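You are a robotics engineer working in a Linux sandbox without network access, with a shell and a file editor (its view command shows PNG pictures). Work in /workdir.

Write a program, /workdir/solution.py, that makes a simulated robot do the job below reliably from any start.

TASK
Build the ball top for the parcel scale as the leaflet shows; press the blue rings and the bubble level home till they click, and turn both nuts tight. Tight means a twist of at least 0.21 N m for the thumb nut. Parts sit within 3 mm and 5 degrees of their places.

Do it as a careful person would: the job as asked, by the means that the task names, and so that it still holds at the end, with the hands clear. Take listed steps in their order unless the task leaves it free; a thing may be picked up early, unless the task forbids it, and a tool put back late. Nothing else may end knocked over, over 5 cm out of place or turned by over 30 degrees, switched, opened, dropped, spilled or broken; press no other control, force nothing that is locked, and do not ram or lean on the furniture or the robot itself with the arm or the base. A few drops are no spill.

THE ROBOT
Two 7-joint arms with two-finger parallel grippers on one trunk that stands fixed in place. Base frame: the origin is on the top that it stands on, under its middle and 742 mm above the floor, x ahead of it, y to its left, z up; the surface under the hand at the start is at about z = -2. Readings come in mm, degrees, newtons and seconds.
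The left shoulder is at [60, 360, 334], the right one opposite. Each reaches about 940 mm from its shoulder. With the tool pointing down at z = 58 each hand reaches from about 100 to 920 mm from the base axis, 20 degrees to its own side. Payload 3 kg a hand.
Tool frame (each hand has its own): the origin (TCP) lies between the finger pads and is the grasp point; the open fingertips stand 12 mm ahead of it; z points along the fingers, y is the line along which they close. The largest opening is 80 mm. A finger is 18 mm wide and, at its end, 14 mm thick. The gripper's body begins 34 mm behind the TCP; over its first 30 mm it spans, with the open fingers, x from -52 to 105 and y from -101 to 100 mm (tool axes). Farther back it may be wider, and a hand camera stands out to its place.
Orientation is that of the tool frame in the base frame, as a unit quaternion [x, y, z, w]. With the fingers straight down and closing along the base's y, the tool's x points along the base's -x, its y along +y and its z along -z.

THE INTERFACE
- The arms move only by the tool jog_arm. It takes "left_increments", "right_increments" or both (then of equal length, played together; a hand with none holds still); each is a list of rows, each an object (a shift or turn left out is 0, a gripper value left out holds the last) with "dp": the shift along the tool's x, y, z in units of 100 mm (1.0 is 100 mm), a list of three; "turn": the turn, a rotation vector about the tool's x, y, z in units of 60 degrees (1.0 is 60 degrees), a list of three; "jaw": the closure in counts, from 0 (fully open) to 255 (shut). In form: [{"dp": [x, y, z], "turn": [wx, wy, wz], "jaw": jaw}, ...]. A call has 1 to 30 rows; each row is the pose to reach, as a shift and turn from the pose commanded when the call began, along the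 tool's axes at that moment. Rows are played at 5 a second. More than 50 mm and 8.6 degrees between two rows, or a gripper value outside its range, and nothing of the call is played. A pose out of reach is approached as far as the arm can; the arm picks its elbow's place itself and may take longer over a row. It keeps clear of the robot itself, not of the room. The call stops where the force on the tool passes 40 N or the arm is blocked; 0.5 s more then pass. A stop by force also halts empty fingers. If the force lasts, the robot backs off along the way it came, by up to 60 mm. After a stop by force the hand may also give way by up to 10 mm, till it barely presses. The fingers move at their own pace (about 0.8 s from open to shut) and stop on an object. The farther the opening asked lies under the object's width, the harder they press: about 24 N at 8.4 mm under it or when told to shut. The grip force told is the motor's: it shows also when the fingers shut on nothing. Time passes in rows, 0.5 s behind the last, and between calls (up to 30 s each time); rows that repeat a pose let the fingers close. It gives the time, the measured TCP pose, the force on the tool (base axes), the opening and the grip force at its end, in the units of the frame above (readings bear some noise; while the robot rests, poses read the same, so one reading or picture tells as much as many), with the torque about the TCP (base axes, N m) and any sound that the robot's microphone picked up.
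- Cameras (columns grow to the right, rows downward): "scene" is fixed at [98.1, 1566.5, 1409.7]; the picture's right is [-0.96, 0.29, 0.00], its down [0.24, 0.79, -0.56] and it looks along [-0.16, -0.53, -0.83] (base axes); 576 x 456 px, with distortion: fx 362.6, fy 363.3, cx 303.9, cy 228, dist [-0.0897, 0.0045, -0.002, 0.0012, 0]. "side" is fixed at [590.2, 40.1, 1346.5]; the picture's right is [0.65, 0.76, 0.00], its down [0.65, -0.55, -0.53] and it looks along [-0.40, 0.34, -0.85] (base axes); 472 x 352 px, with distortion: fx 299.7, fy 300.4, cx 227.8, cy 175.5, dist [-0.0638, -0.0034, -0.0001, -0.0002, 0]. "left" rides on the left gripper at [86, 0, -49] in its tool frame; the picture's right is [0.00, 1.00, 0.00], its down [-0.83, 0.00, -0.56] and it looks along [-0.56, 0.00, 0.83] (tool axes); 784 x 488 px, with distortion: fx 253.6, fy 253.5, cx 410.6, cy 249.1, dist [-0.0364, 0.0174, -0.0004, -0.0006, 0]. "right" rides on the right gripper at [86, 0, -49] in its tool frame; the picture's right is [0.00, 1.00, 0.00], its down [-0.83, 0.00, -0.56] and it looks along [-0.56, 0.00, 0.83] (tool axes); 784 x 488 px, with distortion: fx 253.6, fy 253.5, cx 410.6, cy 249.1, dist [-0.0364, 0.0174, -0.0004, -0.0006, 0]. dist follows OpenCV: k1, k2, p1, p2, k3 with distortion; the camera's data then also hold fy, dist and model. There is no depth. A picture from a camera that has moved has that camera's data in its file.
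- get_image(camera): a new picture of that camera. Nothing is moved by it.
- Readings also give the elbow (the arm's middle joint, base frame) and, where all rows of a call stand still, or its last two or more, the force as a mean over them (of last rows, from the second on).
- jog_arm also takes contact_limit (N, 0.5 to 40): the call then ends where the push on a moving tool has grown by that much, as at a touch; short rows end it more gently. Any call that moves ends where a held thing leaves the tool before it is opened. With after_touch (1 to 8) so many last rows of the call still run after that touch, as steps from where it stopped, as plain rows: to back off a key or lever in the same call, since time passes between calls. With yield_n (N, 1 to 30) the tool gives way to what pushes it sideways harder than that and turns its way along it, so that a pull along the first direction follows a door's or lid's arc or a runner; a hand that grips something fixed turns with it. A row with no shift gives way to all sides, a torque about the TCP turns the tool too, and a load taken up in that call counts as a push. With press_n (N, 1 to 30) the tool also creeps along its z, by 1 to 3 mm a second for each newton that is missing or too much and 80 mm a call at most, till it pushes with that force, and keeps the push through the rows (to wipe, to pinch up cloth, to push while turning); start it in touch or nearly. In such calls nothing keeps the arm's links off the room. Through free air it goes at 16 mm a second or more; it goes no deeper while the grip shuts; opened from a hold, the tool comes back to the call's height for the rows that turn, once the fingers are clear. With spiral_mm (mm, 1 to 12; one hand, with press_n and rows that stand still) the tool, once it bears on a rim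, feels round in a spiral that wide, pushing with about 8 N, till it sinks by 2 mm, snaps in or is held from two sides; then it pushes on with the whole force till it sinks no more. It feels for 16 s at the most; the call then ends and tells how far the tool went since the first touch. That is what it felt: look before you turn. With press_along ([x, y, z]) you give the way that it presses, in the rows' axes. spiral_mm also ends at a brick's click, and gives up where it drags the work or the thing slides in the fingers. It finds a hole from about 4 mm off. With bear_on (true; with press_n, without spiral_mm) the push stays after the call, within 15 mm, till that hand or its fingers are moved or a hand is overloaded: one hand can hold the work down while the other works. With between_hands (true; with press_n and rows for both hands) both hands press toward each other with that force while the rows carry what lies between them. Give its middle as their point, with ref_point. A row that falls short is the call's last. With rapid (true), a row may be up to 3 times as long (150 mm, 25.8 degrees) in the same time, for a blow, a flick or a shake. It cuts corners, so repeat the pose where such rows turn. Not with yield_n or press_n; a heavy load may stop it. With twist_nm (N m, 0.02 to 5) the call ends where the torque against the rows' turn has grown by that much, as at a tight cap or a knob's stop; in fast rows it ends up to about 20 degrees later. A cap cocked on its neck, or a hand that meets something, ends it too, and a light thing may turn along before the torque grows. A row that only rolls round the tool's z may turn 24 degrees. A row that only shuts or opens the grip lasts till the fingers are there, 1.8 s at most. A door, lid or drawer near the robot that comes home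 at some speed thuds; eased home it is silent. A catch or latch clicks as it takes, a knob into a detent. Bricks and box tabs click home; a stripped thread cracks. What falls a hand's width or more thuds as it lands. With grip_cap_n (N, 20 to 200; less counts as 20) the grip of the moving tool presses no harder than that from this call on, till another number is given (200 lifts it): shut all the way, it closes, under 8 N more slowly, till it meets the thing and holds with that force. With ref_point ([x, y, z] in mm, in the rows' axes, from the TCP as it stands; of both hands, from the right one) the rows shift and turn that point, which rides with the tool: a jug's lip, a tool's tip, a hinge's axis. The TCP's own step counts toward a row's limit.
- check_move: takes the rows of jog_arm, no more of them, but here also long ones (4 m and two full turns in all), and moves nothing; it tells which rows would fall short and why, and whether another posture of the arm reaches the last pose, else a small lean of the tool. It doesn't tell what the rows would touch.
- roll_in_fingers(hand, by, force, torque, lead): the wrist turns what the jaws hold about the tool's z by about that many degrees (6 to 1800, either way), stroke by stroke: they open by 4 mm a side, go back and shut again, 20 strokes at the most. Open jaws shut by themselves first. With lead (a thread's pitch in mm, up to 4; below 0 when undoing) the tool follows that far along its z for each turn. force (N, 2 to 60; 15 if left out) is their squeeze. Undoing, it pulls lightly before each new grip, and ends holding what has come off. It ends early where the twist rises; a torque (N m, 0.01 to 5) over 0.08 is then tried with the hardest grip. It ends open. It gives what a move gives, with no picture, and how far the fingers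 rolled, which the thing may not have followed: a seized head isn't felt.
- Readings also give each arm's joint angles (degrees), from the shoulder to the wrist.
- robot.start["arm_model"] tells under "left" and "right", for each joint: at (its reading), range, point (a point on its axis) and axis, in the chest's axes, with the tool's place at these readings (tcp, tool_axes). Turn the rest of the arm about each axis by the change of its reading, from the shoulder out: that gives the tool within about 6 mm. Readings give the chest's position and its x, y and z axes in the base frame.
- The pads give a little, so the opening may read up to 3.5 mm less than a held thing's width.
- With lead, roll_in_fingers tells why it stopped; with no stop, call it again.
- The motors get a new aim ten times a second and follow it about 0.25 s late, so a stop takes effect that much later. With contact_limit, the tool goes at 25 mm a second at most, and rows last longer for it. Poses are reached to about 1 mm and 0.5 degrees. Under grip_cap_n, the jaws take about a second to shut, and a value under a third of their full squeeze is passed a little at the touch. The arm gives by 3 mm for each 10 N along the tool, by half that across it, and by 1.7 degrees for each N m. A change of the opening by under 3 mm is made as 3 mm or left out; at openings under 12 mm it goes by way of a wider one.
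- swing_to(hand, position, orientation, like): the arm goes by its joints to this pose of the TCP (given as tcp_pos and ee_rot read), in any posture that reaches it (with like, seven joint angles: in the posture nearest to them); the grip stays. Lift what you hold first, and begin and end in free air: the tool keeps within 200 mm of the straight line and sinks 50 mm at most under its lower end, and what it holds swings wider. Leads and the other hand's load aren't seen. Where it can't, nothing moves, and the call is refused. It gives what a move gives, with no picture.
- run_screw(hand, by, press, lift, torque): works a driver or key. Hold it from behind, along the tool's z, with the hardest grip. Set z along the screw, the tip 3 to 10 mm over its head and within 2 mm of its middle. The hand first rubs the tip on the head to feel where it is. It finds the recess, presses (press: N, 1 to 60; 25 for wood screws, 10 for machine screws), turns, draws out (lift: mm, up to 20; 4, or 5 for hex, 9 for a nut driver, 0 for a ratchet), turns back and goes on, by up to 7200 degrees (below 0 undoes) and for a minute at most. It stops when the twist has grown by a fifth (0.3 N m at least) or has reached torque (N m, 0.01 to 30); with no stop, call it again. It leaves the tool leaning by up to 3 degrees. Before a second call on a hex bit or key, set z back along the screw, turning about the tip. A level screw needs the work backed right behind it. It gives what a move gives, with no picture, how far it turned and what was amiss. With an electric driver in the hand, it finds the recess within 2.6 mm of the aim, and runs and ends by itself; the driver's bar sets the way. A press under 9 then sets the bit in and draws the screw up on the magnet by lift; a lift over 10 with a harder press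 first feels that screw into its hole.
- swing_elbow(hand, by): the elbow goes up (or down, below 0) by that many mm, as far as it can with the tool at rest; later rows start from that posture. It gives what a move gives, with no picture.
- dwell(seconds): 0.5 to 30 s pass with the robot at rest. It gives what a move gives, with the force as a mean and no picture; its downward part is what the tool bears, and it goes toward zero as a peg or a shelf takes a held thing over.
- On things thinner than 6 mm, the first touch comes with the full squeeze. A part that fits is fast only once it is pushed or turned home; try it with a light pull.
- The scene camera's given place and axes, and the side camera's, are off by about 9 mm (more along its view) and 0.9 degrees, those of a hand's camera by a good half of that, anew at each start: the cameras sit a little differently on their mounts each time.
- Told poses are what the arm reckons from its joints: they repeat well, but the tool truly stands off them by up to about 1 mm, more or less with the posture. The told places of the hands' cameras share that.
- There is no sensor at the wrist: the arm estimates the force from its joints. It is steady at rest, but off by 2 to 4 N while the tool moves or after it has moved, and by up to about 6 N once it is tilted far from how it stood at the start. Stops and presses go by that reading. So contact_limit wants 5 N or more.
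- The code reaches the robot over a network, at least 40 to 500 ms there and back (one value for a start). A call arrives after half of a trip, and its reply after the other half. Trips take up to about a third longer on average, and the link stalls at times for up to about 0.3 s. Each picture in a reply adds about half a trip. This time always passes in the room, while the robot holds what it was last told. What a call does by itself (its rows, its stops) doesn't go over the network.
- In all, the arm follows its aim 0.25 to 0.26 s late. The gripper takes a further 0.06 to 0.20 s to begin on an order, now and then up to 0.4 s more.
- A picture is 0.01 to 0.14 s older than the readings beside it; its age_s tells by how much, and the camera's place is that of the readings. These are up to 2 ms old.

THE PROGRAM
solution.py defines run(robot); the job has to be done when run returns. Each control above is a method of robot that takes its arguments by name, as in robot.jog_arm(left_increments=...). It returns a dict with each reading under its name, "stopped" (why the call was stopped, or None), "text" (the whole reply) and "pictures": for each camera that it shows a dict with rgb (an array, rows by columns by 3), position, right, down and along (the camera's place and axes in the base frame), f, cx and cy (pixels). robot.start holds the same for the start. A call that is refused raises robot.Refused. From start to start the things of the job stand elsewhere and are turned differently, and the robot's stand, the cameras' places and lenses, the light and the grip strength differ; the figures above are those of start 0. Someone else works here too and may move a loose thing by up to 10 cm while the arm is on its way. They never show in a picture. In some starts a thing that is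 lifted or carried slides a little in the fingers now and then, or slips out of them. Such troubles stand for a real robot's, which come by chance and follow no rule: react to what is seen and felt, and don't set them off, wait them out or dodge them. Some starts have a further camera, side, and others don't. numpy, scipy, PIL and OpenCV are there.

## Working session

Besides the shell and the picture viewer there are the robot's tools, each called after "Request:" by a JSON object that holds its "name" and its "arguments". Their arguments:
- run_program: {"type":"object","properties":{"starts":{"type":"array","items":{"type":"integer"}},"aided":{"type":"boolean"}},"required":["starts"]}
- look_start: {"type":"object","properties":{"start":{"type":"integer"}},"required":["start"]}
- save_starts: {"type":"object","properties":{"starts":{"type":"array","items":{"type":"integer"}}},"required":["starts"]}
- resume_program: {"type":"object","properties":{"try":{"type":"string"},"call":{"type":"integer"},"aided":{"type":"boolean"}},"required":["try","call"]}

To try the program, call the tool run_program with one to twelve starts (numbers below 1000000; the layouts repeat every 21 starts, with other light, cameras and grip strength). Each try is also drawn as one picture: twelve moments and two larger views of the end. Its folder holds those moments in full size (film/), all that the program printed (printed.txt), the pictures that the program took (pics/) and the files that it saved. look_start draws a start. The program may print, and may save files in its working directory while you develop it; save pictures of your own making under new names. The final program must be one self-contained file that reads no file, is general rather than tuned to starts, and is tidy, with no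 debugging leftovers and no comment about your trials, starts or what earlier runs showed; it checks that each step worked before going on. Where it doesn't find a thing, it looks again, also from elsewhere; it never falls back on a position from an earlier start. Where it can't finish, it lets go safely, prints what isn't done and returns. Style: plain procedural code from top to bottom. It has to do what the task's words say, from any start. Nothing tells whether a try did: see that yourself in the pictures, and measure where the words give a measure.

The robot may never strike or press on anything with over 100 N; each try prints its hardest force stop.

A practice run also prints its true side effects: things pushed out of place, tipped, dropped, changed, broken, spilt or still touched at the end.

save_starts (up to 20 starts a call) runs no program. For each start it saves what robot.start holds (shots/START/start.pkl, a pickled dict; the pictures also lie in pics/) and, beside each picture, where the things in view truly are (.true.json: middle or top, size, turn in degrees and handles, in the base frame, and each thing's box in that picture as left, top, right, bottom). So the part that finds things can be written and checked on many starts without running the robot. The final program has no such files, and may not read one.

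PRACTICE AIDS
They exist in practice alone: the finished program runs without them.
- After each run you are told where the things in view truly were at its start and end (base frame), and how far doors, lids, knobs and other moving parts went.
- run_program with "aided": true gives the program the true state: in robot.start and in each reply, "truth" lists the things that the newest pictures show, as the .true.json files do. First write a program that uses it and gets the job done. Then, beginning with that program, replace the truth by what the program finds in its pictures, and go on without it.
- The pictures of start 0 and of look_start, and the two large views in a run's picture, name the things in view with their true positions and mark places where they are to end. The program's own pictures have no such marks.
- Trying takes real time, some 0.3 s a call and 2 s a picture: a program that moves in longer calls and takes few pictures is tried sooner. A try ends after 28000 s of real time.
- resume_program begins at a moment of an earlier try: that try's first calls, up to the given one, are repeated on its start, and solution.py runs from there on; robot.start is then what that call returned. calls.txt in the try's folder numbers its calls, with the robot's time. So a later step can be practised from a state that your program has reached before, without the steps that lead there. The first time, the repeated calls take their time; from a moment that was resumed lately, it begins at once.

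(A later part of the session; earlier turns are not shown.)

```bash
cd /workdir && cat src/85_shift.py src/90_run.py
```

```text
# ---------------------------------------------------------------- shifting things into reach

def awkwardness(w, shifts):
    """For each shift of the platter, by how much its spots lie out of easy reach and its studs too near the robot."""
    spots = np.array([on_platter(w, spot)[:2] for spot in STUDS + [BAR_SPOT] + CUP_HOLES])[:, None] + shifts
    radii = np.array([np.linalg.norm(spots - shoulder(hand)[:2], axis=2) for hand in SIDE])
    crowding = np.maximum(250 - radii.min(0), 185 - np.linalg.norm(spots, axis=2))[:3]
    return np.maximum(335 - radii, radii - 770).min(0).clip(0).sum(0) + 2 * crowding.clip(0).sum(0)


def swept(w, points, shift, margin):
    """Which of the points on the bench the platter passes over in a straight shift."""
    return np.any([platter_footprint(w, points - step, margin) for step in np.linspace(0, shift, 25)[1:]], 0)


def in_the_way(w, shift):
    return [part for part in w.parts
            if swept(w, (part.pose[:3] + part_outline(part.kind) @ pose_axes(part.pose).T)[:, :2], shift, 6).any()]


def plan_shift(w):
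    """The shift of the platter that is most worth its trouble; it may be none at all."""
    shifts = make_chart(np.zeros(2), 320, 10).points.reshape(-1, 2)
    costs = awkwardness(w, shifts) + np.linalg.norm(shifts, axis=1) / 10
    barred = map_points()[(w.room > 0) | (np.abs(map_points() @ w.wall[0] - w.front + 30) < CELL)]
    barred = barred[platter_footprint(w, barred, 340) & ~platter_footprint(w, barred, 10)]
    least, best = awkwardness(w, np.zeros((1, 2)))[0] - 60, np.zeros(2)
    for k in np.argsort(costs):
        if costs[k] < least and not swept(w, barred, shifts[k], 8).any():
            cost = costs[k] + sum(25 if part.kind in ("ball", "bar") else 12 for part in in_the_way(w, shifts[k]))
            if cost < least:
                least, best = cost, shifts[k]
    return best


def slide_plans(w, shift):
    """The ways in which a hand, with its fingers in two of the holes, can take the platter through a shift."""
    for hand, pair, way, pitch in product(SIDE, HANDLES, (1, -1), (0, 12, -12, 24, -24)):
        first, second = (on_platter(w, spot, PLATTER_TOP + 20) for spot in pair[::way])
        axes = tool_axes(heading(second - first) + 90, pitch)[None]
        place = (first + second) / 2 - axes[:, :, 2] * [4, 4, 0]
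        cost = abs(pitch) / 6 + sum(cramp(w, place + share * shift, axes, WEB_OPENING) for share in (0.5, 1))
        plan = best_pose(w, hand, place, axes, cost, WEB_OPENING, HOVER)
        if plan:
            joints = plan.joints[None]
            for _ in range(4):
                joints, cost = rate_postures(w, hand, joints, np.linspace(0, shift / 4, 5)[1:], 1)
                plan.cost += cost[0] / 2
            if plan.cost < COLLISION:
                yield plan


def slide_platter(w, shift):
    """Puts the fingers into two holes of the platter and slides it over the bench."""
    plan = min(slide_plans(w, shift), key=lambda option: option.cost, default=None)
    if not plan or not approach(w, plan):
        return
    hand, before = plan.hand, w.platter[:3]
    moved = track_platter(w, [take_picture(w, hand)])
    if moved is None or moved > 4:
        return
    steer(w, hand, plan.place + w.platter[:3] - before, plan.axes, speed=60)
    if feel_down(w, hand, 20, speed=6, force=10) and grip(w, hand) > 55:
        start = pose_of(w, hand)[0]
        shift_by(w, hand, shift, speed=40)
        w.platter[:2] += (pose_of(w, hand)[0] - start)[:2]
    let_go(w, hand, plan.opening)
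    shift_by(w, hand, LIFT * UP, speed=60)
    track_platter(w, [take_picture(w, hand)])
    note_obstacles(w)


def remoteness(places):
    """By how much each place lies too near a shoulder, or too far from both, for an easy grasp."""
    radii = np.hypot(places[..., 0] - BASE[0], np.abs(places[..., 1]) - BASE[1])
    return np.maximum(2 * (160 - radii), radii - 810).clip(0)


def plan_raking(w, hold, part):
    """How the held bar can best push a part toward easy reach, with its free end or a flank beside that; or None."""
    tools, shifts, kind = [], [], KINDS[part.kind]
    waist = part.pose[:3] + (kind.height / 2 - 2) * UP
    for way, side, length in product(range(0, 360, 5), (0, 1, -1), (50, 90, 130, 170)):
        ahead, along = (turn([0, 0, way + angle])[:, 0] for angle in (0, 90 * side))
        base = waist - (kind.radius + 22) * ahead - (BAR_HALF - 10 - 15 * abs(side)) * along
        tools.append(tool_for(hold, base, heading(along)))
        shifts.append(length * ahead)
    (places, axes), shifts = map(np.array, zip(*tools)), np.array(shifts)
    ends = part.pose[:3] + shifts - 12 * unit(shifts)
    gains = remoteness(part.pose) - remoteness(ends)
    costs = np.where(gains > 10, (gains.max() - gains) / 5, np.inf)
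    costs += 20 * (w.hand_maps[-1][cells(ends)] > 3)
    outline = hold.offset + part_outline("bar") @ hold.axes.T
    for share in np.linspace(0, 1, 7):
        costs += cramp(w, places + share * shifts, axes, hold.width) / 4
        costs += COLLISION * intrusions(w, places + share * shifts, axes, outline, 0)[0]
    plan = best_pose(w, hold.hand, places, axes, costs, hold.width, LIFT, roundabout=True, strokes=shifts)
    if plan:
        plan.shift, plan.end = shifts[plan.index], ends[plan.index]
    return plan


def rake(w, hold, part):
    """Pushes a part over the bench with the held bar."""
    note_obstacles(w, but=[part])
    plan = plan_raking(w, hold, part)
    note_obstacles(w)
    w.robot.note("RAKE", plan and (plan.place, plan.shift, plan.cost, plan.out))
    if plan and swing(w, hold.hand, plan.joints):
        corners = plan.place + plan.lift * UP, plan.place, plan.place + plan.shift
        if all(steer(w, hold.hand, corner, plan.axes, speed=16, contact_limit=10) for corner in corners):
            part.pose[:3] = plan.end
            move(w, hold.hand, plan.place, speed=40)
        withdraw(w, plan)
        note_obstacles(w)


# ---------------------------------------------------------------- the job

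def new_world(robot):
    w = SimpleNamespace(robot=robot, reading=robot.start, bench=-4.0, random=np.random.default_rng(0),
                        mount={hand: np.zeros(6) for hand in SIDE}, load={hand: np.zeros((0, 3)) for hand in SIDE},
                        clicked=False, built=[], parts=[], misses=[], dropped=set(), backdrops={}, wall=None,
                        rest_inward=0, tall=np.zeros(MAP_SHAPE, np.float32), reserved=np.zeros(MAP_SHAPE, bool))
    w.aim = {hand: pose_of(w, hand) for hand in SIDE}
    w.dead_ends = {hand: [] for hand in SIDE}
    w.bracket = {hand: told_bracket(w, hand) for hand in SIDE}
    return w


def take_stock(w):
    """Surveys the bench, and takes the platter and the parts out of the room's map, since they will move."""
    views = survey(w)
    list_parts(w, views, w.platter, 540)
    for base in (0, PLATTER_TOP):
        note_backdrop(w, views, base)
    points = map_points()
    w.front = min(pose[:2] @ w.wall[0] for pose in [w.platter] + [part.pose for part in w.parts])
    covered = np.any([platter_footprint(w, points, 10)] + [footprint(p.kind, p.pose, points, 8) for p in w.parts], 0)
    w.room[((w.room < 3.5) | covered) & (w.tall == 0) & (w.room < WALL_HEIGHT)] = 0
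    for hand in SIDE:
        w.room[(np.abs(points - shoulder(hand)[:2]).max(2) < BASE_MAT) & (w.room < 20)] = 0
    count, labels = cv2.connectedComponents(np.uint8(w.room > 0))
    sizes = np.bincount(labels[grow(np.uint8(covered), 24) == 0], minlength=count)
    w.room[(sizes[labels] < 4) & (w.room < 45)] = 0
    note_obstacles(w)


def look_about(w, middle, reach=260.0):
    """Finds the platter and the loose parts round a place anew; gives the pictures."""
    hand, bearing = w.main, heading(middle[:3] - shoulder(w.main))
    use_hand(w, hand)
    set_opening(w, hand, 80)
    views = [look_at(w, hand, middle, 290, bearing + yaw, slant)
             for yaw, slant in ((0, 4), (-70, 22), (-25, 26), (25, 26), (70, 22))]
    views = list(filter(None, views))
    if views:
        track_platter(w, views)
        list_parts(w, views, middle, reach)
        note_obstacles(w)
    w.robot.note("   looked about", len(views), [k for k in KINDS if missing(w, k)], [(p.kind, *p.pose[:3].round().tolist(), round(float(p.score), 2)) for p in w.parts if p.score < 0.7 or p.pose[2] > 10])
    return views


def make_stray(w, part):
    """From now on reckons a round part to lie any way up."""
    kind = part.kind.split()[-1]
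    if part.kind in LYING:
        middle = placed(line(0 * UP, KINDS[kind].height * UP, 1), LYING[part.kind][0])
        part.pose = np.append(placed(middle, part.pose)[0, 0, :2], part.pose[2:])
    if kind != "bar":
        part.kind = "stray " + kind
        w.dropped.add(kind)


def choose_part(w, kind, spot):
    """The grasp of the part of a kind that is easiest to get, or None; the resting arm may have to turn for it.

    A part that lies on the platter goes first, since it may be in the way.
    """
    best, parts = None, [part for part in w.parts if part.kind.endswith(kind)]
    parts.sort(key=lambda part: (part.pose[2] < w.bench + 20, -part.score))
    for part in parts:
        if part.kind in LYING and misses(w, part) > 1:
            make_stray(w, part)
    for bearing in (0, 45, None):
        w.rest_inward = bearing
        for part in parts if bearing is None or plain_setting(w, kind, spot) else ():
            grasp = None if best and best.cost < 5 else choose_grasp(w, part, spot)
            if grasp:
                grasp.cost += 12 * misses(w, part) - 22 * (part.pose[2] > w.bench + 20)
                best = grasp if not best or grasp.cost < best.cost else best
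        if best:
            break
    return best


def search_bench(w):
    """Finds the platter and all the loose parts anew."""
    use_hand(w, w.main)
    set_opening(w, w.main, 80)
    views = look_closely(w)
    if views:
        track_platter(w, views[3:] + views[:3])
        list_parts(w, views, w.platter, WHOLE_BENCH)
        note_obstacles(w)
    w.robot.note("   looked everywhere", len(views), [k for k in KINDS if missing(w, k)], [(p.kind, *p.pose[:3].round().tolist(), round(float(p.score), 2)) for p in w.parts if p.score < 0.7 or p.pose[2] > 10])


def fetch(w, grasp, spot, remote=None):
    """Picks up a part and sets it in, or else puts it where it is easier to take; tells whether it is in.

    The bar may be fetched just to push a remote part with.
    """
    kind = grasp.part.kind.split()[-1]
    w.robot.note("STEP", grasp.part.kind.replace("stray ", "S").replace("fallen ", "F").replace("upturned ", "U"), spot, grasp.part.pose[:3], grasp.hand, round(grasp.cost, 1), grasp.direct, grasp.opening, "pitch", round(np.degrees(np.arcsin(grasp.axes[2, 0]))), *grasp.dbg)
    if not approach(w, grasp):
        return False
    hold = pick_up(w, grasp.part, grasp)
    w.misses.append(grasp.part.pose[:3])
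    if hold and hold.kind == kind and grasp.direct and set_in(w, hold, spot):
        return True
    if hold and remote:
        rake(w, hold, remote)
    if hold and hold.kind in LYING and abs(hold.axes[0, 2]) > 0.1:
        reckon_upright(w, hold)
    if hold and hold.kind not in (kind, *LYING, *STRAYS):
        hold = hand_over(w, hold, kind)
    if hold and holding(w, hold):
        setting = plain_setting(w, kind, spot)
        if any(holding(w, hold) and put_down(w, hold, setting.hand if setting else w.main) for _ in range(3)):
            if grasp.direct or hold.kind in STRAYS:
                look_about(w, w.platter if grasp.direct else w.parts[-1].pose)
            return False
        if holding(w, hold):
            raise Unfinished(f"there is no way on with the {kind}")
    w.robot.note("FAILED")
    if not hold or len(w.load[hold.hand]):
        w.dropped.add(kind)
        w.load = {hand: np.zeros((0, 3)) for hand in SIDE}
        look_about(w, pose_of(w, hold.hand)[0] if hold else grasp.part.pose)
    return False


def move_aside(w, part):
    """Puts a loose part on a free patch of the bench; tells whether there was a way to try that."""
    grasp = choose_grasp(w, part, None)
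    if grasp:
        fetch(w, grasp, KINDS[part.kind.split()[-1]].spots[0])
    return bool(grasp)


def rake_in(w, bar, part):
    """Takes the bar by its end and pushes a remote part toward easy reach; tells whether there was a way to try."""
    ways = list(product(SIDE, KINDS["rake bar"].pitches))
    note_obstacles(w, but=[bar, part])
    plans = [plan_raking(w, plain_hold("bar", *way, *KINDS["rake bar"].slides), part) for way in ways]
    note_obstacles(w, but=[bar])
    handle = SimpleNamespace(kind="rake bar", pose=bar.pose)
    grasps = [plan and plan_grasp(w, handle, *way) for way, plan in zip(ways, plans)]
    note_obstacles(w)
    if not any(grasps):
        return any(plans) and move_aside(w, bar)
    grasp = grasps[np.argmin([grasp.cost + plan.cost if grasp else np.inf for grasp, plan in zip(grasps, plans)])]
    grasp.part, grasp.direct = bar, False
    fetch(w, grasp, BAR_SPOT, part)
    look_about(w, part.pose)
    return True


def free_part(w, kind):
    """Makes a part of that kind easier to take; tells whether there was a way to try.

    It is pushed into reach, or a loose part that crowds it is moved, or else it is itself moved by any grip.
    """
    for part in [part for part in w.parts if part.kind.endswith(kind)]:
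        others, remote = [other for other in w.parts if other is not part], remoteness(part.pose)
        if remote > 20 and any(rake_in(w, other, part) for other in others if other.kind == "bar"):
            return True
        room = KINDS[kind].radius + 30 + min(remote, 80)
        if any(move_aside(w, other) for other in others if footprint(other.kind, other.pose, part.pose[:2], room)):
            return True
        make_stray(w, part)
        if move_aside(w, part):
            return True
    return False


def doubt_parts(w, kind):
    """Counts the parts of a kind as missed, so that others are looked for; tells whether any were still trusted."""
    trusted = [part.pose[:3] for part in w.parts if part.kind.endswith(kind) and misses(w, part) < 2]
    w.misses += 2 * trusted
    return bool(trusted)


def make_room(w):
    """Slides the platter to where the hands can get at all its spots, after moving the loose parts out of its way."""
    for _ in range(9):
        shift = plan_shift(w)
        blockers = in_the_way(w, shift)
        w.robot.note("SHIFT", shift, [(p.kind, p.pose[:2].round()) for p in blockers], awkwardness(w, np.array([0 * shift, shift])).round())
        if not shift.any():
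            break
        w.reserved = swept(w, map_points(), shift, 45)
        if not blockers:
            slide_platter(w, np.append(shift, 0))
        elif not any(move_aside(w, part) for part in blockers):
            break
    w.reserved[:] = False


def build_step(w, kind, spot):
    """Gets one part in. While one of its kind is missing, that may lie on this very spot, or anywhere on the bench."""
    w.dead_ends, w.clicked = {hand: [] for hand in SIDE}, False
    for _ in range(14):
        if missing(w, kind) and in_place(w, kind, spot, look_about(w, w.platter)):
            if make_fast(w, kind, spot):
                return
            if kind in CLICKING:
                askew = np.append(on_platter(w, spot, max(KINDS[kind].seat + 4, PLATTER_TOP)), [0, 0])
                w.dropped.add(kind)
                move_aside(w, SimpleNamespace(kind="stray " + kind, pose=askew))
        else:
            if missing(w, kind):
                w.dropped.add(kind)
                search_bench(w)
            grasp = choose_part(w, kind, spot)
            if not (grasp or any(w.dead_ends.values()) or free_part(w, kind) or doubt_parts(w, kind)):
                raise Unfinished(f"no {kind} is in sight and in reach")
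            if not grasp:
                w.dead_ends = {hand: [] for hand in SIDE}
            elif fetch(w, grasp, spot):
                return
    raise Unfinished(f"the {kind} wouldn't go in")


def build(w):
    w.robot.save(w)
    make_room(w)
    for kind in KINDS:
        for spot in KINDS[kind].spots:
            if not any(part.kind == kind and part.spot == spot for part in w.built):
                w.robot.save(w)
                build_step(w, kind, spot)
                w.built.append(SimpleNamespace(kind=kind, spot=spot))
        w.parts = [part for part in w.parts if not part.kind.endswith(kind)]


def stand_clear(w):
    """Sets down what a hand still holds, right where it is, and takes the arms away."""
    for hand in SIDE:
        if len(w.load[hand]):
            place = w.aim[hand][0]
            feel_down(w, hand, place[2] - w.bench)
            let_go(w, hand, w.reading[hand + "_opening"] + 9)
            move(w, hand, place, speed=80)
        park(w, hand)


def run(robot):
    w = new_world(robot)
    try:
        take_stock(w)
        build(w)
        print("The ball top is built.")
    except (Unfinished, robot.Refused) as reason:
        lacking = {kind: len(KINDS[kind].spots) - sum(part.kind == kind for part in w.built) for kind in KINDS}
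        print(f"Not finished: {reason}. Not fitted:", ", ".join(f"{n} x {kind}" for kind, n in lacking.items() if n))
    stand_clear(w)
```

```bash
cd /workdir && cat src/00_head.py src/10_geometry.py src/20_planning.py
```

```text
"""Builds the ball top: cups, balls, rings, bubble level, stop bar and thumb nuts, in the leaflet's order.

Lengths are in mm, angles in degrees, places in the base frame unless a name says otherwise.
"""
from collections import namedtuple
from itertools import product
from types import SimpleNamespace

import cv2
import numpy as np
from scipy.optimize import least_squares
from scipy.spatial.transform import Rotation

UP = np.array([0.0, 0.0, 1.0])
TOOL_DOWN = np.diag([-1.0, 1.0, -1.0])

# The right arm as (link offset, joint offset, twist) per joint; the left arm is its mirror image.
LINKS = [(0, 334, 0), (0, 0, -90), (0, 316, 90), (82.5, 0, 90), (-82.5, 384, -90), (0, 0, 90), (88, 207, 90)]
JOINT_SIGN = np.array([1, 1, 1, -1, 1, -1, 1])
JOINT_ZERO = np.array([0, 0, 0, 0, 0, 180, 180])
JOINT_RANGE = np.array([[-164, -99, -164, 6, -164, -33, -209], [164, 99, 164, 174, 164, 179, 119]], float)
EASY_POSTURE = np.array([0, -10, 0, 130, 0, 50, -20], float)
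BASE = np.array([60.0, 360.0, 0.0])
SIDE = {"left": 1, "right": -1}
OTHER = {"left": "right", "right": "left"}
# Spheres that wrap an arm: (link, x, y, z in that link's frame, radius). Link 6 is the tool frame.
SPHERES = np.array([
    (0, 0, -75, 0, 62), (0, 0, -30, -20, 62), (0, 0, -35, -70, 60), (0, 0, -5, -120, 60), (0, 0, 0, -170, 60),
    (1, 0, 0, 75, 62), (1, 0, -20, 30, 62), (1, 0, -70, 35, 60), (1, 0, -120, 5, 60), (1, 0, -170, 0, 60),
    (2, 0, 0, -100, 60), (2, 30, 25, -50, 58), (2, 82, 60, 0, 57),
    (3, 0, 0, 0, 57), (3, 0, 0, 60, 57), (3, -50, 45, 25, 58), (3, -82, 95, 0, 60),
    (4, 0, 0, -220, 60), (4, 0, 50, -175, 50), (4, 0, 80, -125, 36), (4, 0, 90, -70, 38), (4, 0, 70, 0, 60),
    (5, 0, 0, 0, 54), (5, 85, -10, 0, 52), (5, 85, 35, 0, 54),
    (6, 0, 0, -135, 52), (6, 0, 55, -125, 36), (6, 0, -55, -125, 36), (6, 0, 72, -66, 40), (6, 0, -72, -66, 40),
    (6, 0, 25, -66, 42), (6, 0, -25, -66, 42), (6, 50, 0, -85, 28), (6, 90, 0, -62, 34), (6, -40, 0, -42, 28),
    (6, 0, 0, -15, 32)], float)
FIRST_WRIST_SPHERE, FIRST_HAND_SPHERE = 20, 25
# Spheres for the arms' bases and for the mast between them; the mast's are slimmer by the margin that it doesn't need.
FIXED_SPHERES = np.array(
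    [(x, y, z, r) for y in (360, -360) for x, z, r in ((60, 35, 74), (60, 95, 68), (-20, 40, 85))]
    + [(0, 0, 10, 40), (-130, 0, 890, 90)]
    + [(-15 - 0.24 * rise, 0, 100 + rise, 20) for rise in range(0, 800, 40)], float)
# The bases and the mast's foot in the height map: (x, y, half length, half width, rounding, top).
BODY_BLOCKS = [(60, 360, 0, 0, 78, 140), (60, -360, 0, 0, 78, 140), (0, 0, 0, 0, 64, 50), (0, 0, 0, 0, 50, 90),
               (-30, 0, 98, 20, 6, 105)]
# The robot takes no part of a hand into a cylinder of this size round each base.
GUARD_RADIUS, GUARD_TOP = 101.5, 170.0
# Half the side of the mat under each base, over which parts slide freely.
BASE_MAT = 108.0
SWING_MARGIN, JOG_MARGIN = 38.0, 16.0
CAMERA_IN_TOOL, CAMERA_SLANT = np.array([86.0, 0.0, -49.0]), 34.0
MOUNT_TURN = 0.5
# The edges of a wide open finger's dark block that the hand's camera sees, in the tool frame.
BLOCK_EDGES = [((6.9, 43, 11), (6.9, 49.5, 11)), ((-6.9, 42, -6.5), (-6.9, 47, -6.5)),
               ((6.9, 50.55, 10), (6.9, 50.55, -4.5))]
FINGERTIP, FINGER_POINTS = 12.0, 42
LIFT, HOVER = 80.0, 50.0

# Height maps of the bench.
CELL, MAP_CORNER, MAP_SHAPE = 3.0, np.array([-450.0, -900.0]), (600, 780)
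MARGINS = (0, 3, 7, 14, 28)
# What each of the margins costs a plan when the fingers or the palm don't keep it.
COLLISION = 100.0
FINGER_CRAMP, PALM_CRAMP = [COLLISION, 2.8, 0.8, 0.3, 0.1], [COLLISION, 7, 3, 1.1, 0.4]
TALLEST_THING, WALL_HEIGHT = 360.0, 3000.0
# Where the survey looks, as seen from the platter: ahead, to the left, and the camera's yaw and slant.
HIGH_SPOTS = [(240 + 45 * (-1) ** k, 480 - 120 * k, 8 * k - 32, 26) for k in range(9)]
LOW_SPOTS = ([(-130 - 45 * (-1) ** k, 105 * k - 315, 36 - 12 * k, 4) for k in range(7)] + [(-40, 370, -20, 12)]
             + [(120 - 45 * (-1) ** k, 360 - 103 * k, 0, 16) for k in range(8)])
GAP_SPOTS = [(190, 330, -50, 12), (270, 270, -75, 12)]
HIGH_SURVEY, LOW_SURVEY = 560.0, 330.0

# The platter, in its own frame; heights count from the bench.
PLATTER_HALF, PLATTER_TOP, STUD_TOP = np.array([120.0, 85.0]), 30.0, 67.0
CUP_HOLES = [(-80, 20), (80, 20), (0, -8), (-80, -52), (80, -52)]
LEVEL_HOLE, BAR_SPOT = (0, -63), (0, 70)
STUDS = [(-90, 70), (90, 70)]
HANDLES, WEB_OPENING = [((0, -8), (-80, -52)), ((0, -8), (80, -52))], 77.0
CUP_HOLE_RADIUS, LEVEL_HOLE_RADIUS = 15.35, 10.5

# The parts. One with a length is gripped across it, at one of the slides from its middle. A part is gripped at the
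# height grip over its base, and then the opening reads width. Its base first meets the platter or what is on it at the
# height entry, and ends at the height seat; it can be set in with the hand pitched up to lean. Rims are circles
# (radius, height, half), of which the near half shows (1), the far half (-1) or all (0).
Kind = namedtuple("Kind", "length radius height width grip spots entry seat lean rims pitches slides",
                  defaults=([], 0, 0, -1, [], (0, 12, -12, 24, -24, -33, 36, -36, 46, 53, 60), [0]))
KINDS = {
    "cup": Kind(length=0, radius=19.0, height=32.0, width=31.0, grip=37.5, spots=CUP_HOLES, entry=30.0, seat=10.0,
                lean=24, rims=[(12.75, 31.4, 0), (15.7, 31.9, -1), (14.75, 2.2, 1)]),
    "ball": Kind(length=0, radius=12.5, height=25.0, width=23.5, grip=17.5, spots=CUP_HOLES, entry=42.0, seat=25.5,
                 lean=24),
    "ring": Kind(length=0, radius=20.0, height=11.5, width=38.6, grip=15.5, spots=CUP_HOLES, entry=44.0, seat=33.0,
                 lean=12, rims=[(11.3, 11.5, 0), (18.7, 11.3, -1), (19.9, 0.1, 1)]),
    "level": Kind(length=0, radius=10.0, height=20.0, width=18.8, grip=25.0, spots=[LEVEL_HOLE], entry=30.0, seat=20.0,
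                  lean=12, rims=[(7.6, 19.8, 0), (9.6, 19.7, -1), (9.7, 0.8, 1)]),
    "bar": Kind(length=220.0, radius=10.0, height=26.0, width=19.6, grip=22.0, spots=[BAR_SPOT], entry=67.0, seat=30.0,
                lean=24, slides=range(-96, 97, 24)),
    "nut": Kind(length=0, radius=14.5, height=16.0, width=28.0, grip=18.0, spots=STUDS, entry=67.0, seat=56.0,
                lean=0, rims=[(3.1, 16, 0), (13.9, 15.3, -1), (14.05, 5.7, 1)]),
    "upturned cup": Kind(length=0, radius=19.0, height=32.0, width=28.2, grip=37.5,
                         rims=[(13, 32, 0), (19, 12, 1), (19, 9, 1), (15, 12, 1)]),
    "upturned ring": Kind(length=0, radius=20.0, height=11.5, width=38.6, grip=15.5,
                          rims=[(19.9, 11.5, -1), (19.3, 1, 1), (11.3, 1, 0)]),
    "upturned nut": Kind(length=0, radius=14.5, height=16.0, width=28.0, grip=15.5,
                         rims=[(3.75, 16, 0), (8.5, 16, 0), (14, 0.5, 1)]),
    "upturned level": Kind(length=0, radius=10.0, height=20.0, width=18.8, grip=22.0,
                           rims=[(9.7, 20, -1), (9.7, 0.3, 1)]),
    "fallen cup": Kind(length=48.0, radius=19.0, height=38.0, width=37.0, grip=17.0, pitches=(-24, -33, 36, 46, 0)),
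    "fallen nut": Kind(length=32.0, radius=14.5, height=27.0, width=28.0, grip=16.0, pitches=(-12, -24, 24, 36, 46, 0)),
    "fallen level": Kind(length=30.0, radius=10.0, height=20.0, width=18.8, grip=16.0, pitches=(-33, 46, 0)),
    "fallen bar": Kind(length=220.0, radius=13.0, height=20.0, width=25.6, grip=17.0, pitches=(0, -12, -24, -33),
                       slides=range(-96, -23, 24)),
    "rake bar": Kind(length=220.0, radius=10.0, height=26.0, width=19.6, grip=22.0, pitches=(0, -24, -33),
                     slides=[-100])}
# A stray part lies any way up. It is gripped wherever there is room and put on a free patch, where it settles.
STRAYS = {"stray " + kind: Kind(length=0, radius=radius, height=2 * radius, width=0.0, grip=15.5)
          for kind, radius in (("cup", 22.0), ("ball", 13.0), ("ring", 21.0), ("level", 13.0), ("nut", 15.0))}
KINDS.update(STRAYS)
# Round parts that can lie on their side: their pose then, with the top toward x, and cylinders (radius, from, to).
LYING = {"fallen cup": (np.array([-23.4, 0, 14, 0, 77]), [(15, 0, 20), (19, 20, 23), (16, 23, 32), (12.75, 32, 32)]),
         "fallen nut": (np.array([-11.5, 0, 6.1, 0, 46]), [(8.5, 0, 5.7), (14.05, 5.7, 15.5), (3.1, 16, 16)]),
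         "fallen level": (np.array([-15, 0, 9.7, 0, 90]), [(9.7, 0, 20)])}
STREAKS = {"fallen cup": [-30, -10, 10, 30], "fallen nut": [], "fallen level": [-50, -40, -30, 30, 40, 50]}
# The shapes that are looked for, in this order, and the others that may be mistaken for them.
UPRIGHT = ("bar", "ring", "level", "nut", "cup", "ball")
TUMBLED = ("fallen cup", "upturned nut", "fallen nut", "fallen level")
LOOKALIKES = {"cup": "upturned cup", "nut": "fallen nut", "upturned nut": "fallen nut", "fallen nut": "nut",
              "fallen level": "upturned level"}
# The shapes that are scored by their contour alone.
FIT_GAINS = {"bar": 1.0, "fallen bar": 1.0, "fallen cup": 3.6, "fallen level": 2.2}
BAR_HALF, BAR_HOLE = 110.0, 90.0
CLICKING, STANDING_CUPS, FLAT_RINGS = ("ring", "level"), ("cup", "upturned cup"), ("ring", "upturned ring")
LEAST_SCORE, CLEAR_SCORE, LEAST_FALLEN_SCORE = 0.5, 0.7, 0.8
GLINT_HEIGHT, WHOLE_BENCH = 18.7, 680.0
NUT_OPENING, TIGHT = 38.0, 0.21


class Unfinished(Exception):
    """A step can't be done; the text says which."""


# ---------------------------------------------------------------- geometry and kinematics

def unit(v):
    v = np.asarray(v, float)
    return v / (np.linalg.norm(v, axis=-1, keepdims=True) + 1e-12)


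def turn(vector):
    """The rotation matrix of a rotation vector."""
    return Rotation.from_rotvec(vector, degrees=True).as_matrix()


def turn_vector(matrix):
    return Rotation.from_matrix(matrix).as_rotvec(degrees=True)


def tool_axes(yaw, pitch=0.0):
    """Fingers down, the camera facing along yaw; a positive pitch makes the camera look more steeply."""
    return turn([0, 0, yaw]) @ turn([0, pitch, 0]) @ TOOL_DOWN


def heading(v):
    return np.degrees(np.arctan2(v[1], v[0]))


def shoulder(hand):
    return BASE * [1, SIDE[hand], 1]


def link_frames(hand, joints):
    """Origins (n, 7, 3) and axes (n, 7, 3, 3) of the links; the last link is the tool."""
    angles = np.radians(np.atleast_2d(joints) * JOINT_SIGN + JOINT_ZERO) * -SIDE[hand]
    cos, sin = np.cos(angles)[..., None], np.sin(angles)[..., None]
    x, y, z = np.eye(3)[:, None] * np.ones((len(angles), 1))
    origin, origins, axes = shoulder(hand), [], []
    for i, (offset, length, twist) in enumerate(LINKS):
        if twist:
            way = np.sign(twist) * -SIDE[hand]
            y, z = way * z, -way * y
        origin = origin + offset * x + length * z
        x, y = cos[:, i] * x + sin[:, i] * y, cos[:, i] * y - sin[:, i] * x
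        origins.append(origin)
        axes.append(np.stack([x, y, z], -1))
    return np.stack(origins, 1), np.stack(axes, 1)


def solve_joints(hand, joints, places, axes, steps, ease=0.0):
    """Damped inverse kinematics for many poses at once; ease draws the joints away from their ends."""
    joints = np.array(np.atleast_2d(joints), float)
    low, high = JOINT_RANGE[0] + 1.5, JOINT_RANGE[1] - 1.5
    for step in range(steps + 1):
        origins, frames = link_frames(hand, joints)
        twist = np.radians(turn_vector(axes @ frames[:, 6].transpose(0, 2, 1)))
        error = np.hstack([(places - origins[:, 6]) / 300, twist])
        if step == steps:
            break
        spin = frames[..., 2] * (JOINT_SIGN * -SIDE[hand])[:, None]
        effect = np.concatenate([np.cross(spin, origins[:, 6:] - origins) / 300, spin], 2)
        drift = np.zeros_like(joints)
        if step < steps - 6:
            push = np.clip(low + 20 - joints, 0, None) - np.clip(joints - high + 20, 0, None)
            drift = ease * np.radians(push + (EASY_POSTURE - joints) * [0, 0.1, 0.3, 0, 0.1, 0, 0])
        wanted = error - np.einsum("njk,nj->nk", effect, drift)
        normal = effect.transpose(0, 2, 1) @ effect + 3e-4 * np.eye(6)
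        change = np.degrees(drift + (effect @ np.linalg.solve(normal, wanted[..., None]))[..., 0])
        change /= np.maximum(np.abs(change).max(1, keepdims=True) / 20, 1)
        joints = np.clip(joints + change, low, high)
    return joints, np.linalg.norm(error, axis=1) < 0.001


def arm_spheres(hand, origins, frames):
    link, local = SPHERES[:, 0].astype(int), SPHERES[:, 1:4] * [1, -SIDE[hand], 1]
    return origins[:, link] + (frames[:, link] @ local[..., None])[..., 0]


# ---------------------------------------------------------------- clearance and planning

def cells(points):
    index = np.rint((np.asarray(points)[..., :2] - MAP_CORNER) / CELL).astype(int)
    return np.clip(index[..., 0], 0, MAP_SHAPE[0] - 1), np.clip(index[..., 1], 0, MAP_SHAPE[1] - 1)


def map_points():
    return MAP_CORNER + CELL * np.stack(np.indices(MAP_SHAPE), -1)


def grow(heights, radius):
    reach = np.arange(-int(radius / CELL + 0.5), int(radius / CELL + 0.5) + 1) * CELL
    return cv2.dilate(heights, (np.hypot(*np.meshgrid(reach, reach)) <= radius + CELL / 2).astype(np.uint8))


def set_obstacles(w, heights):
    """Keeps a height map, grown by each of the margins for the hand, and for the arm's slim and thick links."""
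    heights = heights.astype(np.float32)
    w.hand_maps = [grow(heights, margin) for margin in MARGINS]
    w.arm_map = np.maximum(grow(heights, 40) + 62, [grow(heights, radius) + 35 for radius in (55, 66)])


def hand_outline(opening):
    """Points on the underside and the flanks of the hand, in the tool frame."""
    finger = [(0, 12), (7, 12), (14, 12), (14, 0), (15, -10), (21, -22), (28, -34)]
    camera = [(42, -76), (57, -70), (72, -54), (80, -47), (89, -41), (99, -56), (110, -72)]
    points = [(x, s * (opening / 2 + y), z) for s in (1, -1) for x in (-9, 0, 9) for y, z in finger]
    points += [(x, y, -34) for x in (-16, -5, 5, 16) for y in np.linspace(-90, 90, 17)]
    points += [(x, y, -52) for x in (-22, 22) for y in np.linspace(-92, 92, 25)]
    points += [(x, y, z) for x in (-13, -4, 4, 13) for y in (-101, 101) for z in (-50, -90)]
    points += [(x, y, -90) for x in (-26, 26) for y in (-90, -65, -40, 40, 65, 90)]
    points += [(x, y, z) for y in (-13, -4, 4, 13) for x, z in camera]
    points += [(x, y, -40) for x in (-28, -40, -51) for y in (-15, -5, 5, 15)]
    return np.array(points, float)


def intrusions(w, places, axes, outline, below):
    """For each margin and each tool pose, how many points of the outline come nearer than that to a thing.

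    The share below of each margin also counts downward.
    """
    points = places[:, None] + outline @ axes.transpose(0, 2, 1)
    index, height = cells(points), points[..., 2] - w.bench
    return np.array([(height - below * margin <= grown[index]).sum(1) for margin, grown in zip(MARGINS, w.hand_maps)])


def hand_room(w, places, axes, outline, below=0.7):
    """For each tool pose, how many of the margins the outline keeps from all things; 0 is a collision."""
    return (intrusions(w, places, axes, outline, below) == 0).sum(0)


def sphere_gap(centres, radii, others, other_radii):
    square = (centres ** 2).sum(-1)[..., None] + (others ** 2).sum(-1)[..., None, :]
    distance = np.sqrt(np.maximum(square - 2 * centres @ np.swapaxes(others, -1, -2), 0))
    return (distance - radii[:, None] - other_radii).min((-1, -2))


def arm_gap(w, hand, joints, other_joints, margin=SWING_MARGIN):
    """For each posture, the least gap from the arm to the room and, beyond the margin, to the robot's other parts."""
    centres, radii = arm_spheres(hand, *link_frames(hand, joints)), SPHERES[:, 4]
    other = arm_spheres(OTHER[hand], *link_frames(OTHER[hand], other_joints))[0]
    wrist, palm = FIRST_WRIST_SPHERE, FIRST_HAND_SPHERE
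    links, thick = centres[:, 10:palm + 1], np.int8(radii[10:palm + 1] > 55)
    return np.min([sphere_gap(centres[:, wrist:], radii[wrist:], centres[:, :10], radii[:10]) - margin,
                   sphere_gap(centres[:, palm:], radii[palm:], centres[:, 10:19], radii[10:19]),
                   sphere_gap(centres[:, 10:], radii[10:], FIXED_SPHERES[:, :3], FIXED_SPHERES[:, 3]) - margin,
                   sphere_gap(centres[:, 10:], radii[10:], other, radii) - margin,
                   (links[..., 2] - w.bench - w.arm_map[(thick, *cells(links))]).min(1)], 0)


def joints_of(w, hand):
    return np.array(w.reading[hand + "_joint angles"], float)


def pose_of(w, hand):
    return np.array(w.reading[hand + "_tcp_pos"], float), Rotation.from_quat(w.reading[hand + "_ee_rot"]).as_matrix()


def rest_posture(w, hand):
    """The hand drawn in high over its own shoulder; it is turned inward only on purpose, or for want of room.

    A hand that holds something stays put.
    """
    if len(w.load[hand]):
        return joints_of(w, hand)
    inmost = 0 if w.wall and w.wall[1] - w.wall[0] @ shoulder(hand)[:2] > 450 else 60
    bearing = w.rest_inward or np.clip(-SIDE[hand] * heading(pose_of(w, hand)[0] - shoulder(hand)), -90, inmost)
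    return np.array([bearing, -45.0, 0.0, 105.0, 0.0, 120.0, 0.0])


def find_postures(w, hand, places, axes, seeds=14):
    """Clear postures for tool poses; gives the index of each one's pose, and its joints."""
    index = np.repeat(np.arange(len(places)), seeds)
    start = EASY_POSTURE + w.random.uniform(-1, 1, (len(index), 7)) * [0, 40, 90, 30, 160, 40, 0]
    start[::seeds] = EASY_POSTURE
    start[:, 0] = -SIDE[hand] * heading((places[index] - shoulder(hand)).T) - start[:, 2]
    roll = start[:, 0] + start[:, 2] - start[:, 4] + SIDE[hand] * heading(-axes[index, :, 0].T)
    start[:, 6] = (roll + 225) % 360 - 225
    start[1::seeds] = joints_of(w, hand)
    joints, good = solve_joints(hand, start, places[index], axes[index], 45, ease=0.3)
    good &= arm_gap(w, hand, joints, rest_posture(w, OTHER[hand]), JOG_MARGIN) > 2
    return index[good], joints[good]


def rate_postures(w, hand, low, retreat=(), stay=0.0):
    """The postures after the tool has gone through the retreat, and how awkward each is; infinite if barred.

    The longer the stay, the worse is a tightly folded arm, since jogging lets it drift to its joints' ends.
    """
    (origins, frames), resting = link_frames(hand, low), rest_posture(w, OTHER[hand])
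    high, gap, good = low, np.inf, np.ones(len(low), bool)
    for shift in retreat:
        gap = np.minimum(gap, arm_gap(w, hand, high, resting, JOG_MARGIN))
        high, reached = solve_joints(hand, high, origins[:, 6] + shift, frames[:, 6], 4)
        good &= reached
    gap = np.minimum(gap, arm_gap(w, hand, high, resting))
    spare = np.minimum(np.minimum(low, high) - JOINT_RANGE[0], JOINT_RANGE[1] - np.maximum(low, high))
    bend = np.minimum(low, high)[:, 3]
    good &= (gap > 2) & (spare.min(1) > 2) & (bend > 36) & (np.abs(high - low).max(1) < 50)
    for posture in w.dead_ends[hand]:
        good &= np.abs(high - posture).max(1) > 25
    folded = np.clip(low[:, 3] - 163, 0, None) / 2 + np.clip(np.abs(low[:, 4]) - 60, 0, None) / 16
    cost = (np.clip(1 - spare / [20, 20, 20, 8, 20, 12, 25], 0, 1).sum(1) + np.clip(1 - gap / 30, 0, 1)
            + stay * folded + np.clip((55 - bend) / 20, 0, 1) + np.abs(high - low).max(1) / 100
            + np.abs(high[:, [2, 4]]).sum(1) / 120 + np.abs(high - joints_of(w, hand)).max(1) / 300)
    return high, np.where(good, cost, np.inf)


def retreats(w, rise, roundabout):
    """Ways out from a pose, each as its cost, how high it goes straight up and where it then ends."""
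    yield 0, rise, rise * UP
    for factor, off_wall in product((2, 3.5), (0, 30)) if roundabout else ():
        yield factor - 1 + off_wall / 100, factor * rise, np.append(-off_wall * w.wall[0], factor * rise)
    for aside in circle(rise * UP, 80, 8)[:, 0] if roundabout else ():
        yield 6, rise / 2, aside


def guard_depth(places, axes, opening):
    """For each tool pose, how far the hand reaches into the zone that the robot keeps free round its bases."""
    x, y, z = (places[:, None] + hand_outline(opening) @ np.swapaxes(axes, -1, -2)).T
    return GUARD_RADIUS - np.where(z < GUARD_TOP, np.hypot(x - BASE[0], np.abs(y) - BASE[1]), np.inf).min(0)


def cramp(w, places, axes, opening):
    """For each tool pose, what the lack of room round the hand costs; after dead ends the bases get a wider berth."""
    fingers, palm = np.split(hand_outline(opening), [FINGER_POINTS])
    counts = np.vstack([intrusions(w, places, axes, fingers, 0), intrusions(w, places, axes, palm, 0.3)])
    depth = guard_depth(places, axes, opening) + 2 * min(sum(map(len, w.dead_ends.values())), 3)
    guard = COLLISION * (depth > 0) + 1.5 * np.maximum(depth + 2, 0)
    return (FINGER_CRAMP + PALM_CRAMP) @ ((counts > 0) + counts / 100) + guard


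def best_pose(w, hand, places, axes, costs, opening, rise, roundabout=False, unwound=0.0, strokes=None):
    """The cheapest of some tool poses that has room for the hand, a posture for the arm and a way out; or None.

    With unwound, postures are preferred from which the wrist can go on turning clockwise. With strokes, the arm must
    also be able to take the tool through each pose's stroke and back.
    """
    costs, best = costs + cramp(w, places, axes, opening), None
    order = np.argsort(costs)[:np.sum(costs < COLLISION)]
    order = order[np.linalg.norm(places[order] - 207 * axes[order, :, 2] - shoulder(hand) - 334 * UP, axis=1) < 815]
    for batch in (order[k:k + 36] for k in range(0, min(len(order), 360), 36)):
        if best and best.cost < costs[batch[0]] + 0.5:
            break
        index, low = find_postures(w, hand, places[batch], axes[batch])
        index = batch[index]
        for extra, lift, out in retreats(w, rise, roundabout) if len(index) else ():
            if best and best.cost < costs[index].min() + extra + 0.5:
                break
            upward, onward = np.linspace(0, lift * UP, int(3 + lift / 40))[1:], np.linspace(lift * UP, out, 5)[1:]
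            retreat = np.vstack([upward, onward]) if extra else upward
            if strokes is not None:
                retreat = [share * strokes[index] for share in (0.25, 0.5, 0.75, 1.05, 0.7, 0.35, 0)] + list(retreat)
            high, cost = rate_postures(w, hand, low, retreat, 0.4 if roundabout else 1 + unwound)
            cost += costs[index] + extra + unwound * (JOINT_RANGE[1, 6] - SIDE[hand] * high[:, 6]) / 100
            cost += 4 * cramp(w, places[index] + out, axes[index], opening)
            for shift in onward if extra else ():
                cost[cramp(w, places[index] + shift, axes[index], opening) > 14] = np.inf
            if cost.min() < (best.cost if best else np.inf):
                k = index[cost.argmin()]
                best = SimpleNamespace(hand=hand, index=k, place=places[k], axes=axes[k], opening=opening,
                                       joints=high[cost.argmin()], lift=lift, out=out, cost=cost.min())
    return best


def way_cost(w, hand, stops, outline, ends):
    """The cost of swinging through some postures on a way between two ends; infinite if something is in the way."""
    sweeps = np.abs(np.diff(stops, axis=0)).max(1)
    legs = [ends] + [np.linspace(a, b, int(sweep) + 3) for a, b, sweep in zip(stops, stops[1:], sweeps)]
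    joints = np.vstack(legs)
    origins, frames = link_frames(hand, joints)
    room = hand_room(w, origins[:, 6], frames[:, 6], outline)
    at_ends = np.abs(joints[:, None] - ends).max(2) < 8
    if not room[1] or (room < np.where(at_ends, np.minimum(room[:2], 3), 4).min(1)).any():
        return np.inf
    gap, heights = arm_gap(w, hand, joints, joints_of(w, OTHER[hand])), origins[:, 6, 2]
    if gap.min() < min(10, *gap[:2] - 1) or heights.max() > max(600, *heights[:2]) + 50:
        return np.inf
    for track in np.split(origins[:, 6], np.cumsum([len(leg) for leg in legs]))[1:-1]:
        astray = np.linalg.norm(track - np.linspace(track[0], track[-1], len(track)), axis=1).max()
        if astray > 180 or track[:, 2].min() < track[[0, -1], 2].min() - 40:
            return np.inf
    return sweeps.sum() / 100 + 0.5 * len(stops) + heights.max() / 100 + 2 * np.mean(room < 5)


def search_way(w, hand, ends, outline):
    """Grows trees of clear swings from both ends till they meet; gives the postures to swing through, or None."""
    def clear(first, second):
        return np.isfinite(way_cost(w, hand, np.array([first, second]), outline, ends))

    trees, paths = [[ends[:1]], [ends[1:]]], [None, None]
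    for count in range(1200):
        target = ends[0] + w.random.random(7) * (ends[1] - ends[0])
        target[1:6] += w.random.random() * (EASY_POSTURE - target)[1:6]
        target = np.clip(target + w.random.normal(0, 25, 7), JOINT_RANGE[0] + 5, JOINT_RANGE[1] - 5)
        for side in (count % 2, 1 - count % 2):
            path = min(trees[side], key=lambda branch: np.linalg.norm(branch[-1] - target))
            for stop in np.linspace(path[-1], target, int(np.abs(target - path[-1]).max() / 15) + 2)[1:]:
                if not clear(path[-1], stop):
                    break
                path = np.vstack([path, stop])
                trees[side].append(path)
            target, paths[side] = path[-1], path
        if np.allclose(paths[0][-1], paths[1][-1]):
            way, kept = np.vstack([paths[0][:-1], paths[1][::-1]]), [0]
            while kept[-1] < len(way) - 1:
                onward = range(len(way) - 1, kept[-1], -1)
                kept.append(next((k for k in onward if clear(way[kept[-1]], way[k])), onward[-1]))
            return way[kept[1:]]
    return None


def find_way(w, hand, goal, outline, detour=False):
    """Postures to swing through to reach the goal: straight, over raised poses or by a detour; or None."""
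    ends = np.array([joints_of(w, hand), goal])
    if not detour and np.isfinite(way_cost(w, hand, ends, outline, ends)):
        return ends[1:]
    between = np.array([ends[0], ends.mean(0), ends[1]])
    origins, frames = link_frames(hand, between)
    ways, raised = [], [between]
    for rise in (35, 80, 160, 260):
        lifted = solve_joints(hand, raised[-1], origins[:, 6] + rise * UP, frames[:, 6], 12)[0]
        raised.append(lifted)
        ways += [lifted[pick] for pick in ([0], [1], [2], [0, 2], [0, 1, 2]) if not detour]
    for spread in (0, 8, 16, 30):
        for _ in range(50 if spread else 0):
            lifted = raised[w.random.integers(1, len(raised))].copy()
            lifted[1, 1:6] += w.random.random() * (EASY_POSTURE - lifted[1])[1:6]
            lifted[1] = np.clip(lifted[1] + w.random.normal(0, spread, 7), JOINT_RANGE[0] + 5, JOINT_RANGE[1] - 5)
            ways.append(lifted[[w.random.random() < 0.5, True, w.random.random() < 0.5]])
        costs = [way_cost(w, hand, np.vstack([ends[:1], way, ends[1:]]), outline, ends) for way in ways]
        if np.isfinite(costs).any():
            return np.vstack([ways[int(np.argmin(costs))], ends[1:]])
    return search_way(w, hand, ends, outline)
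```

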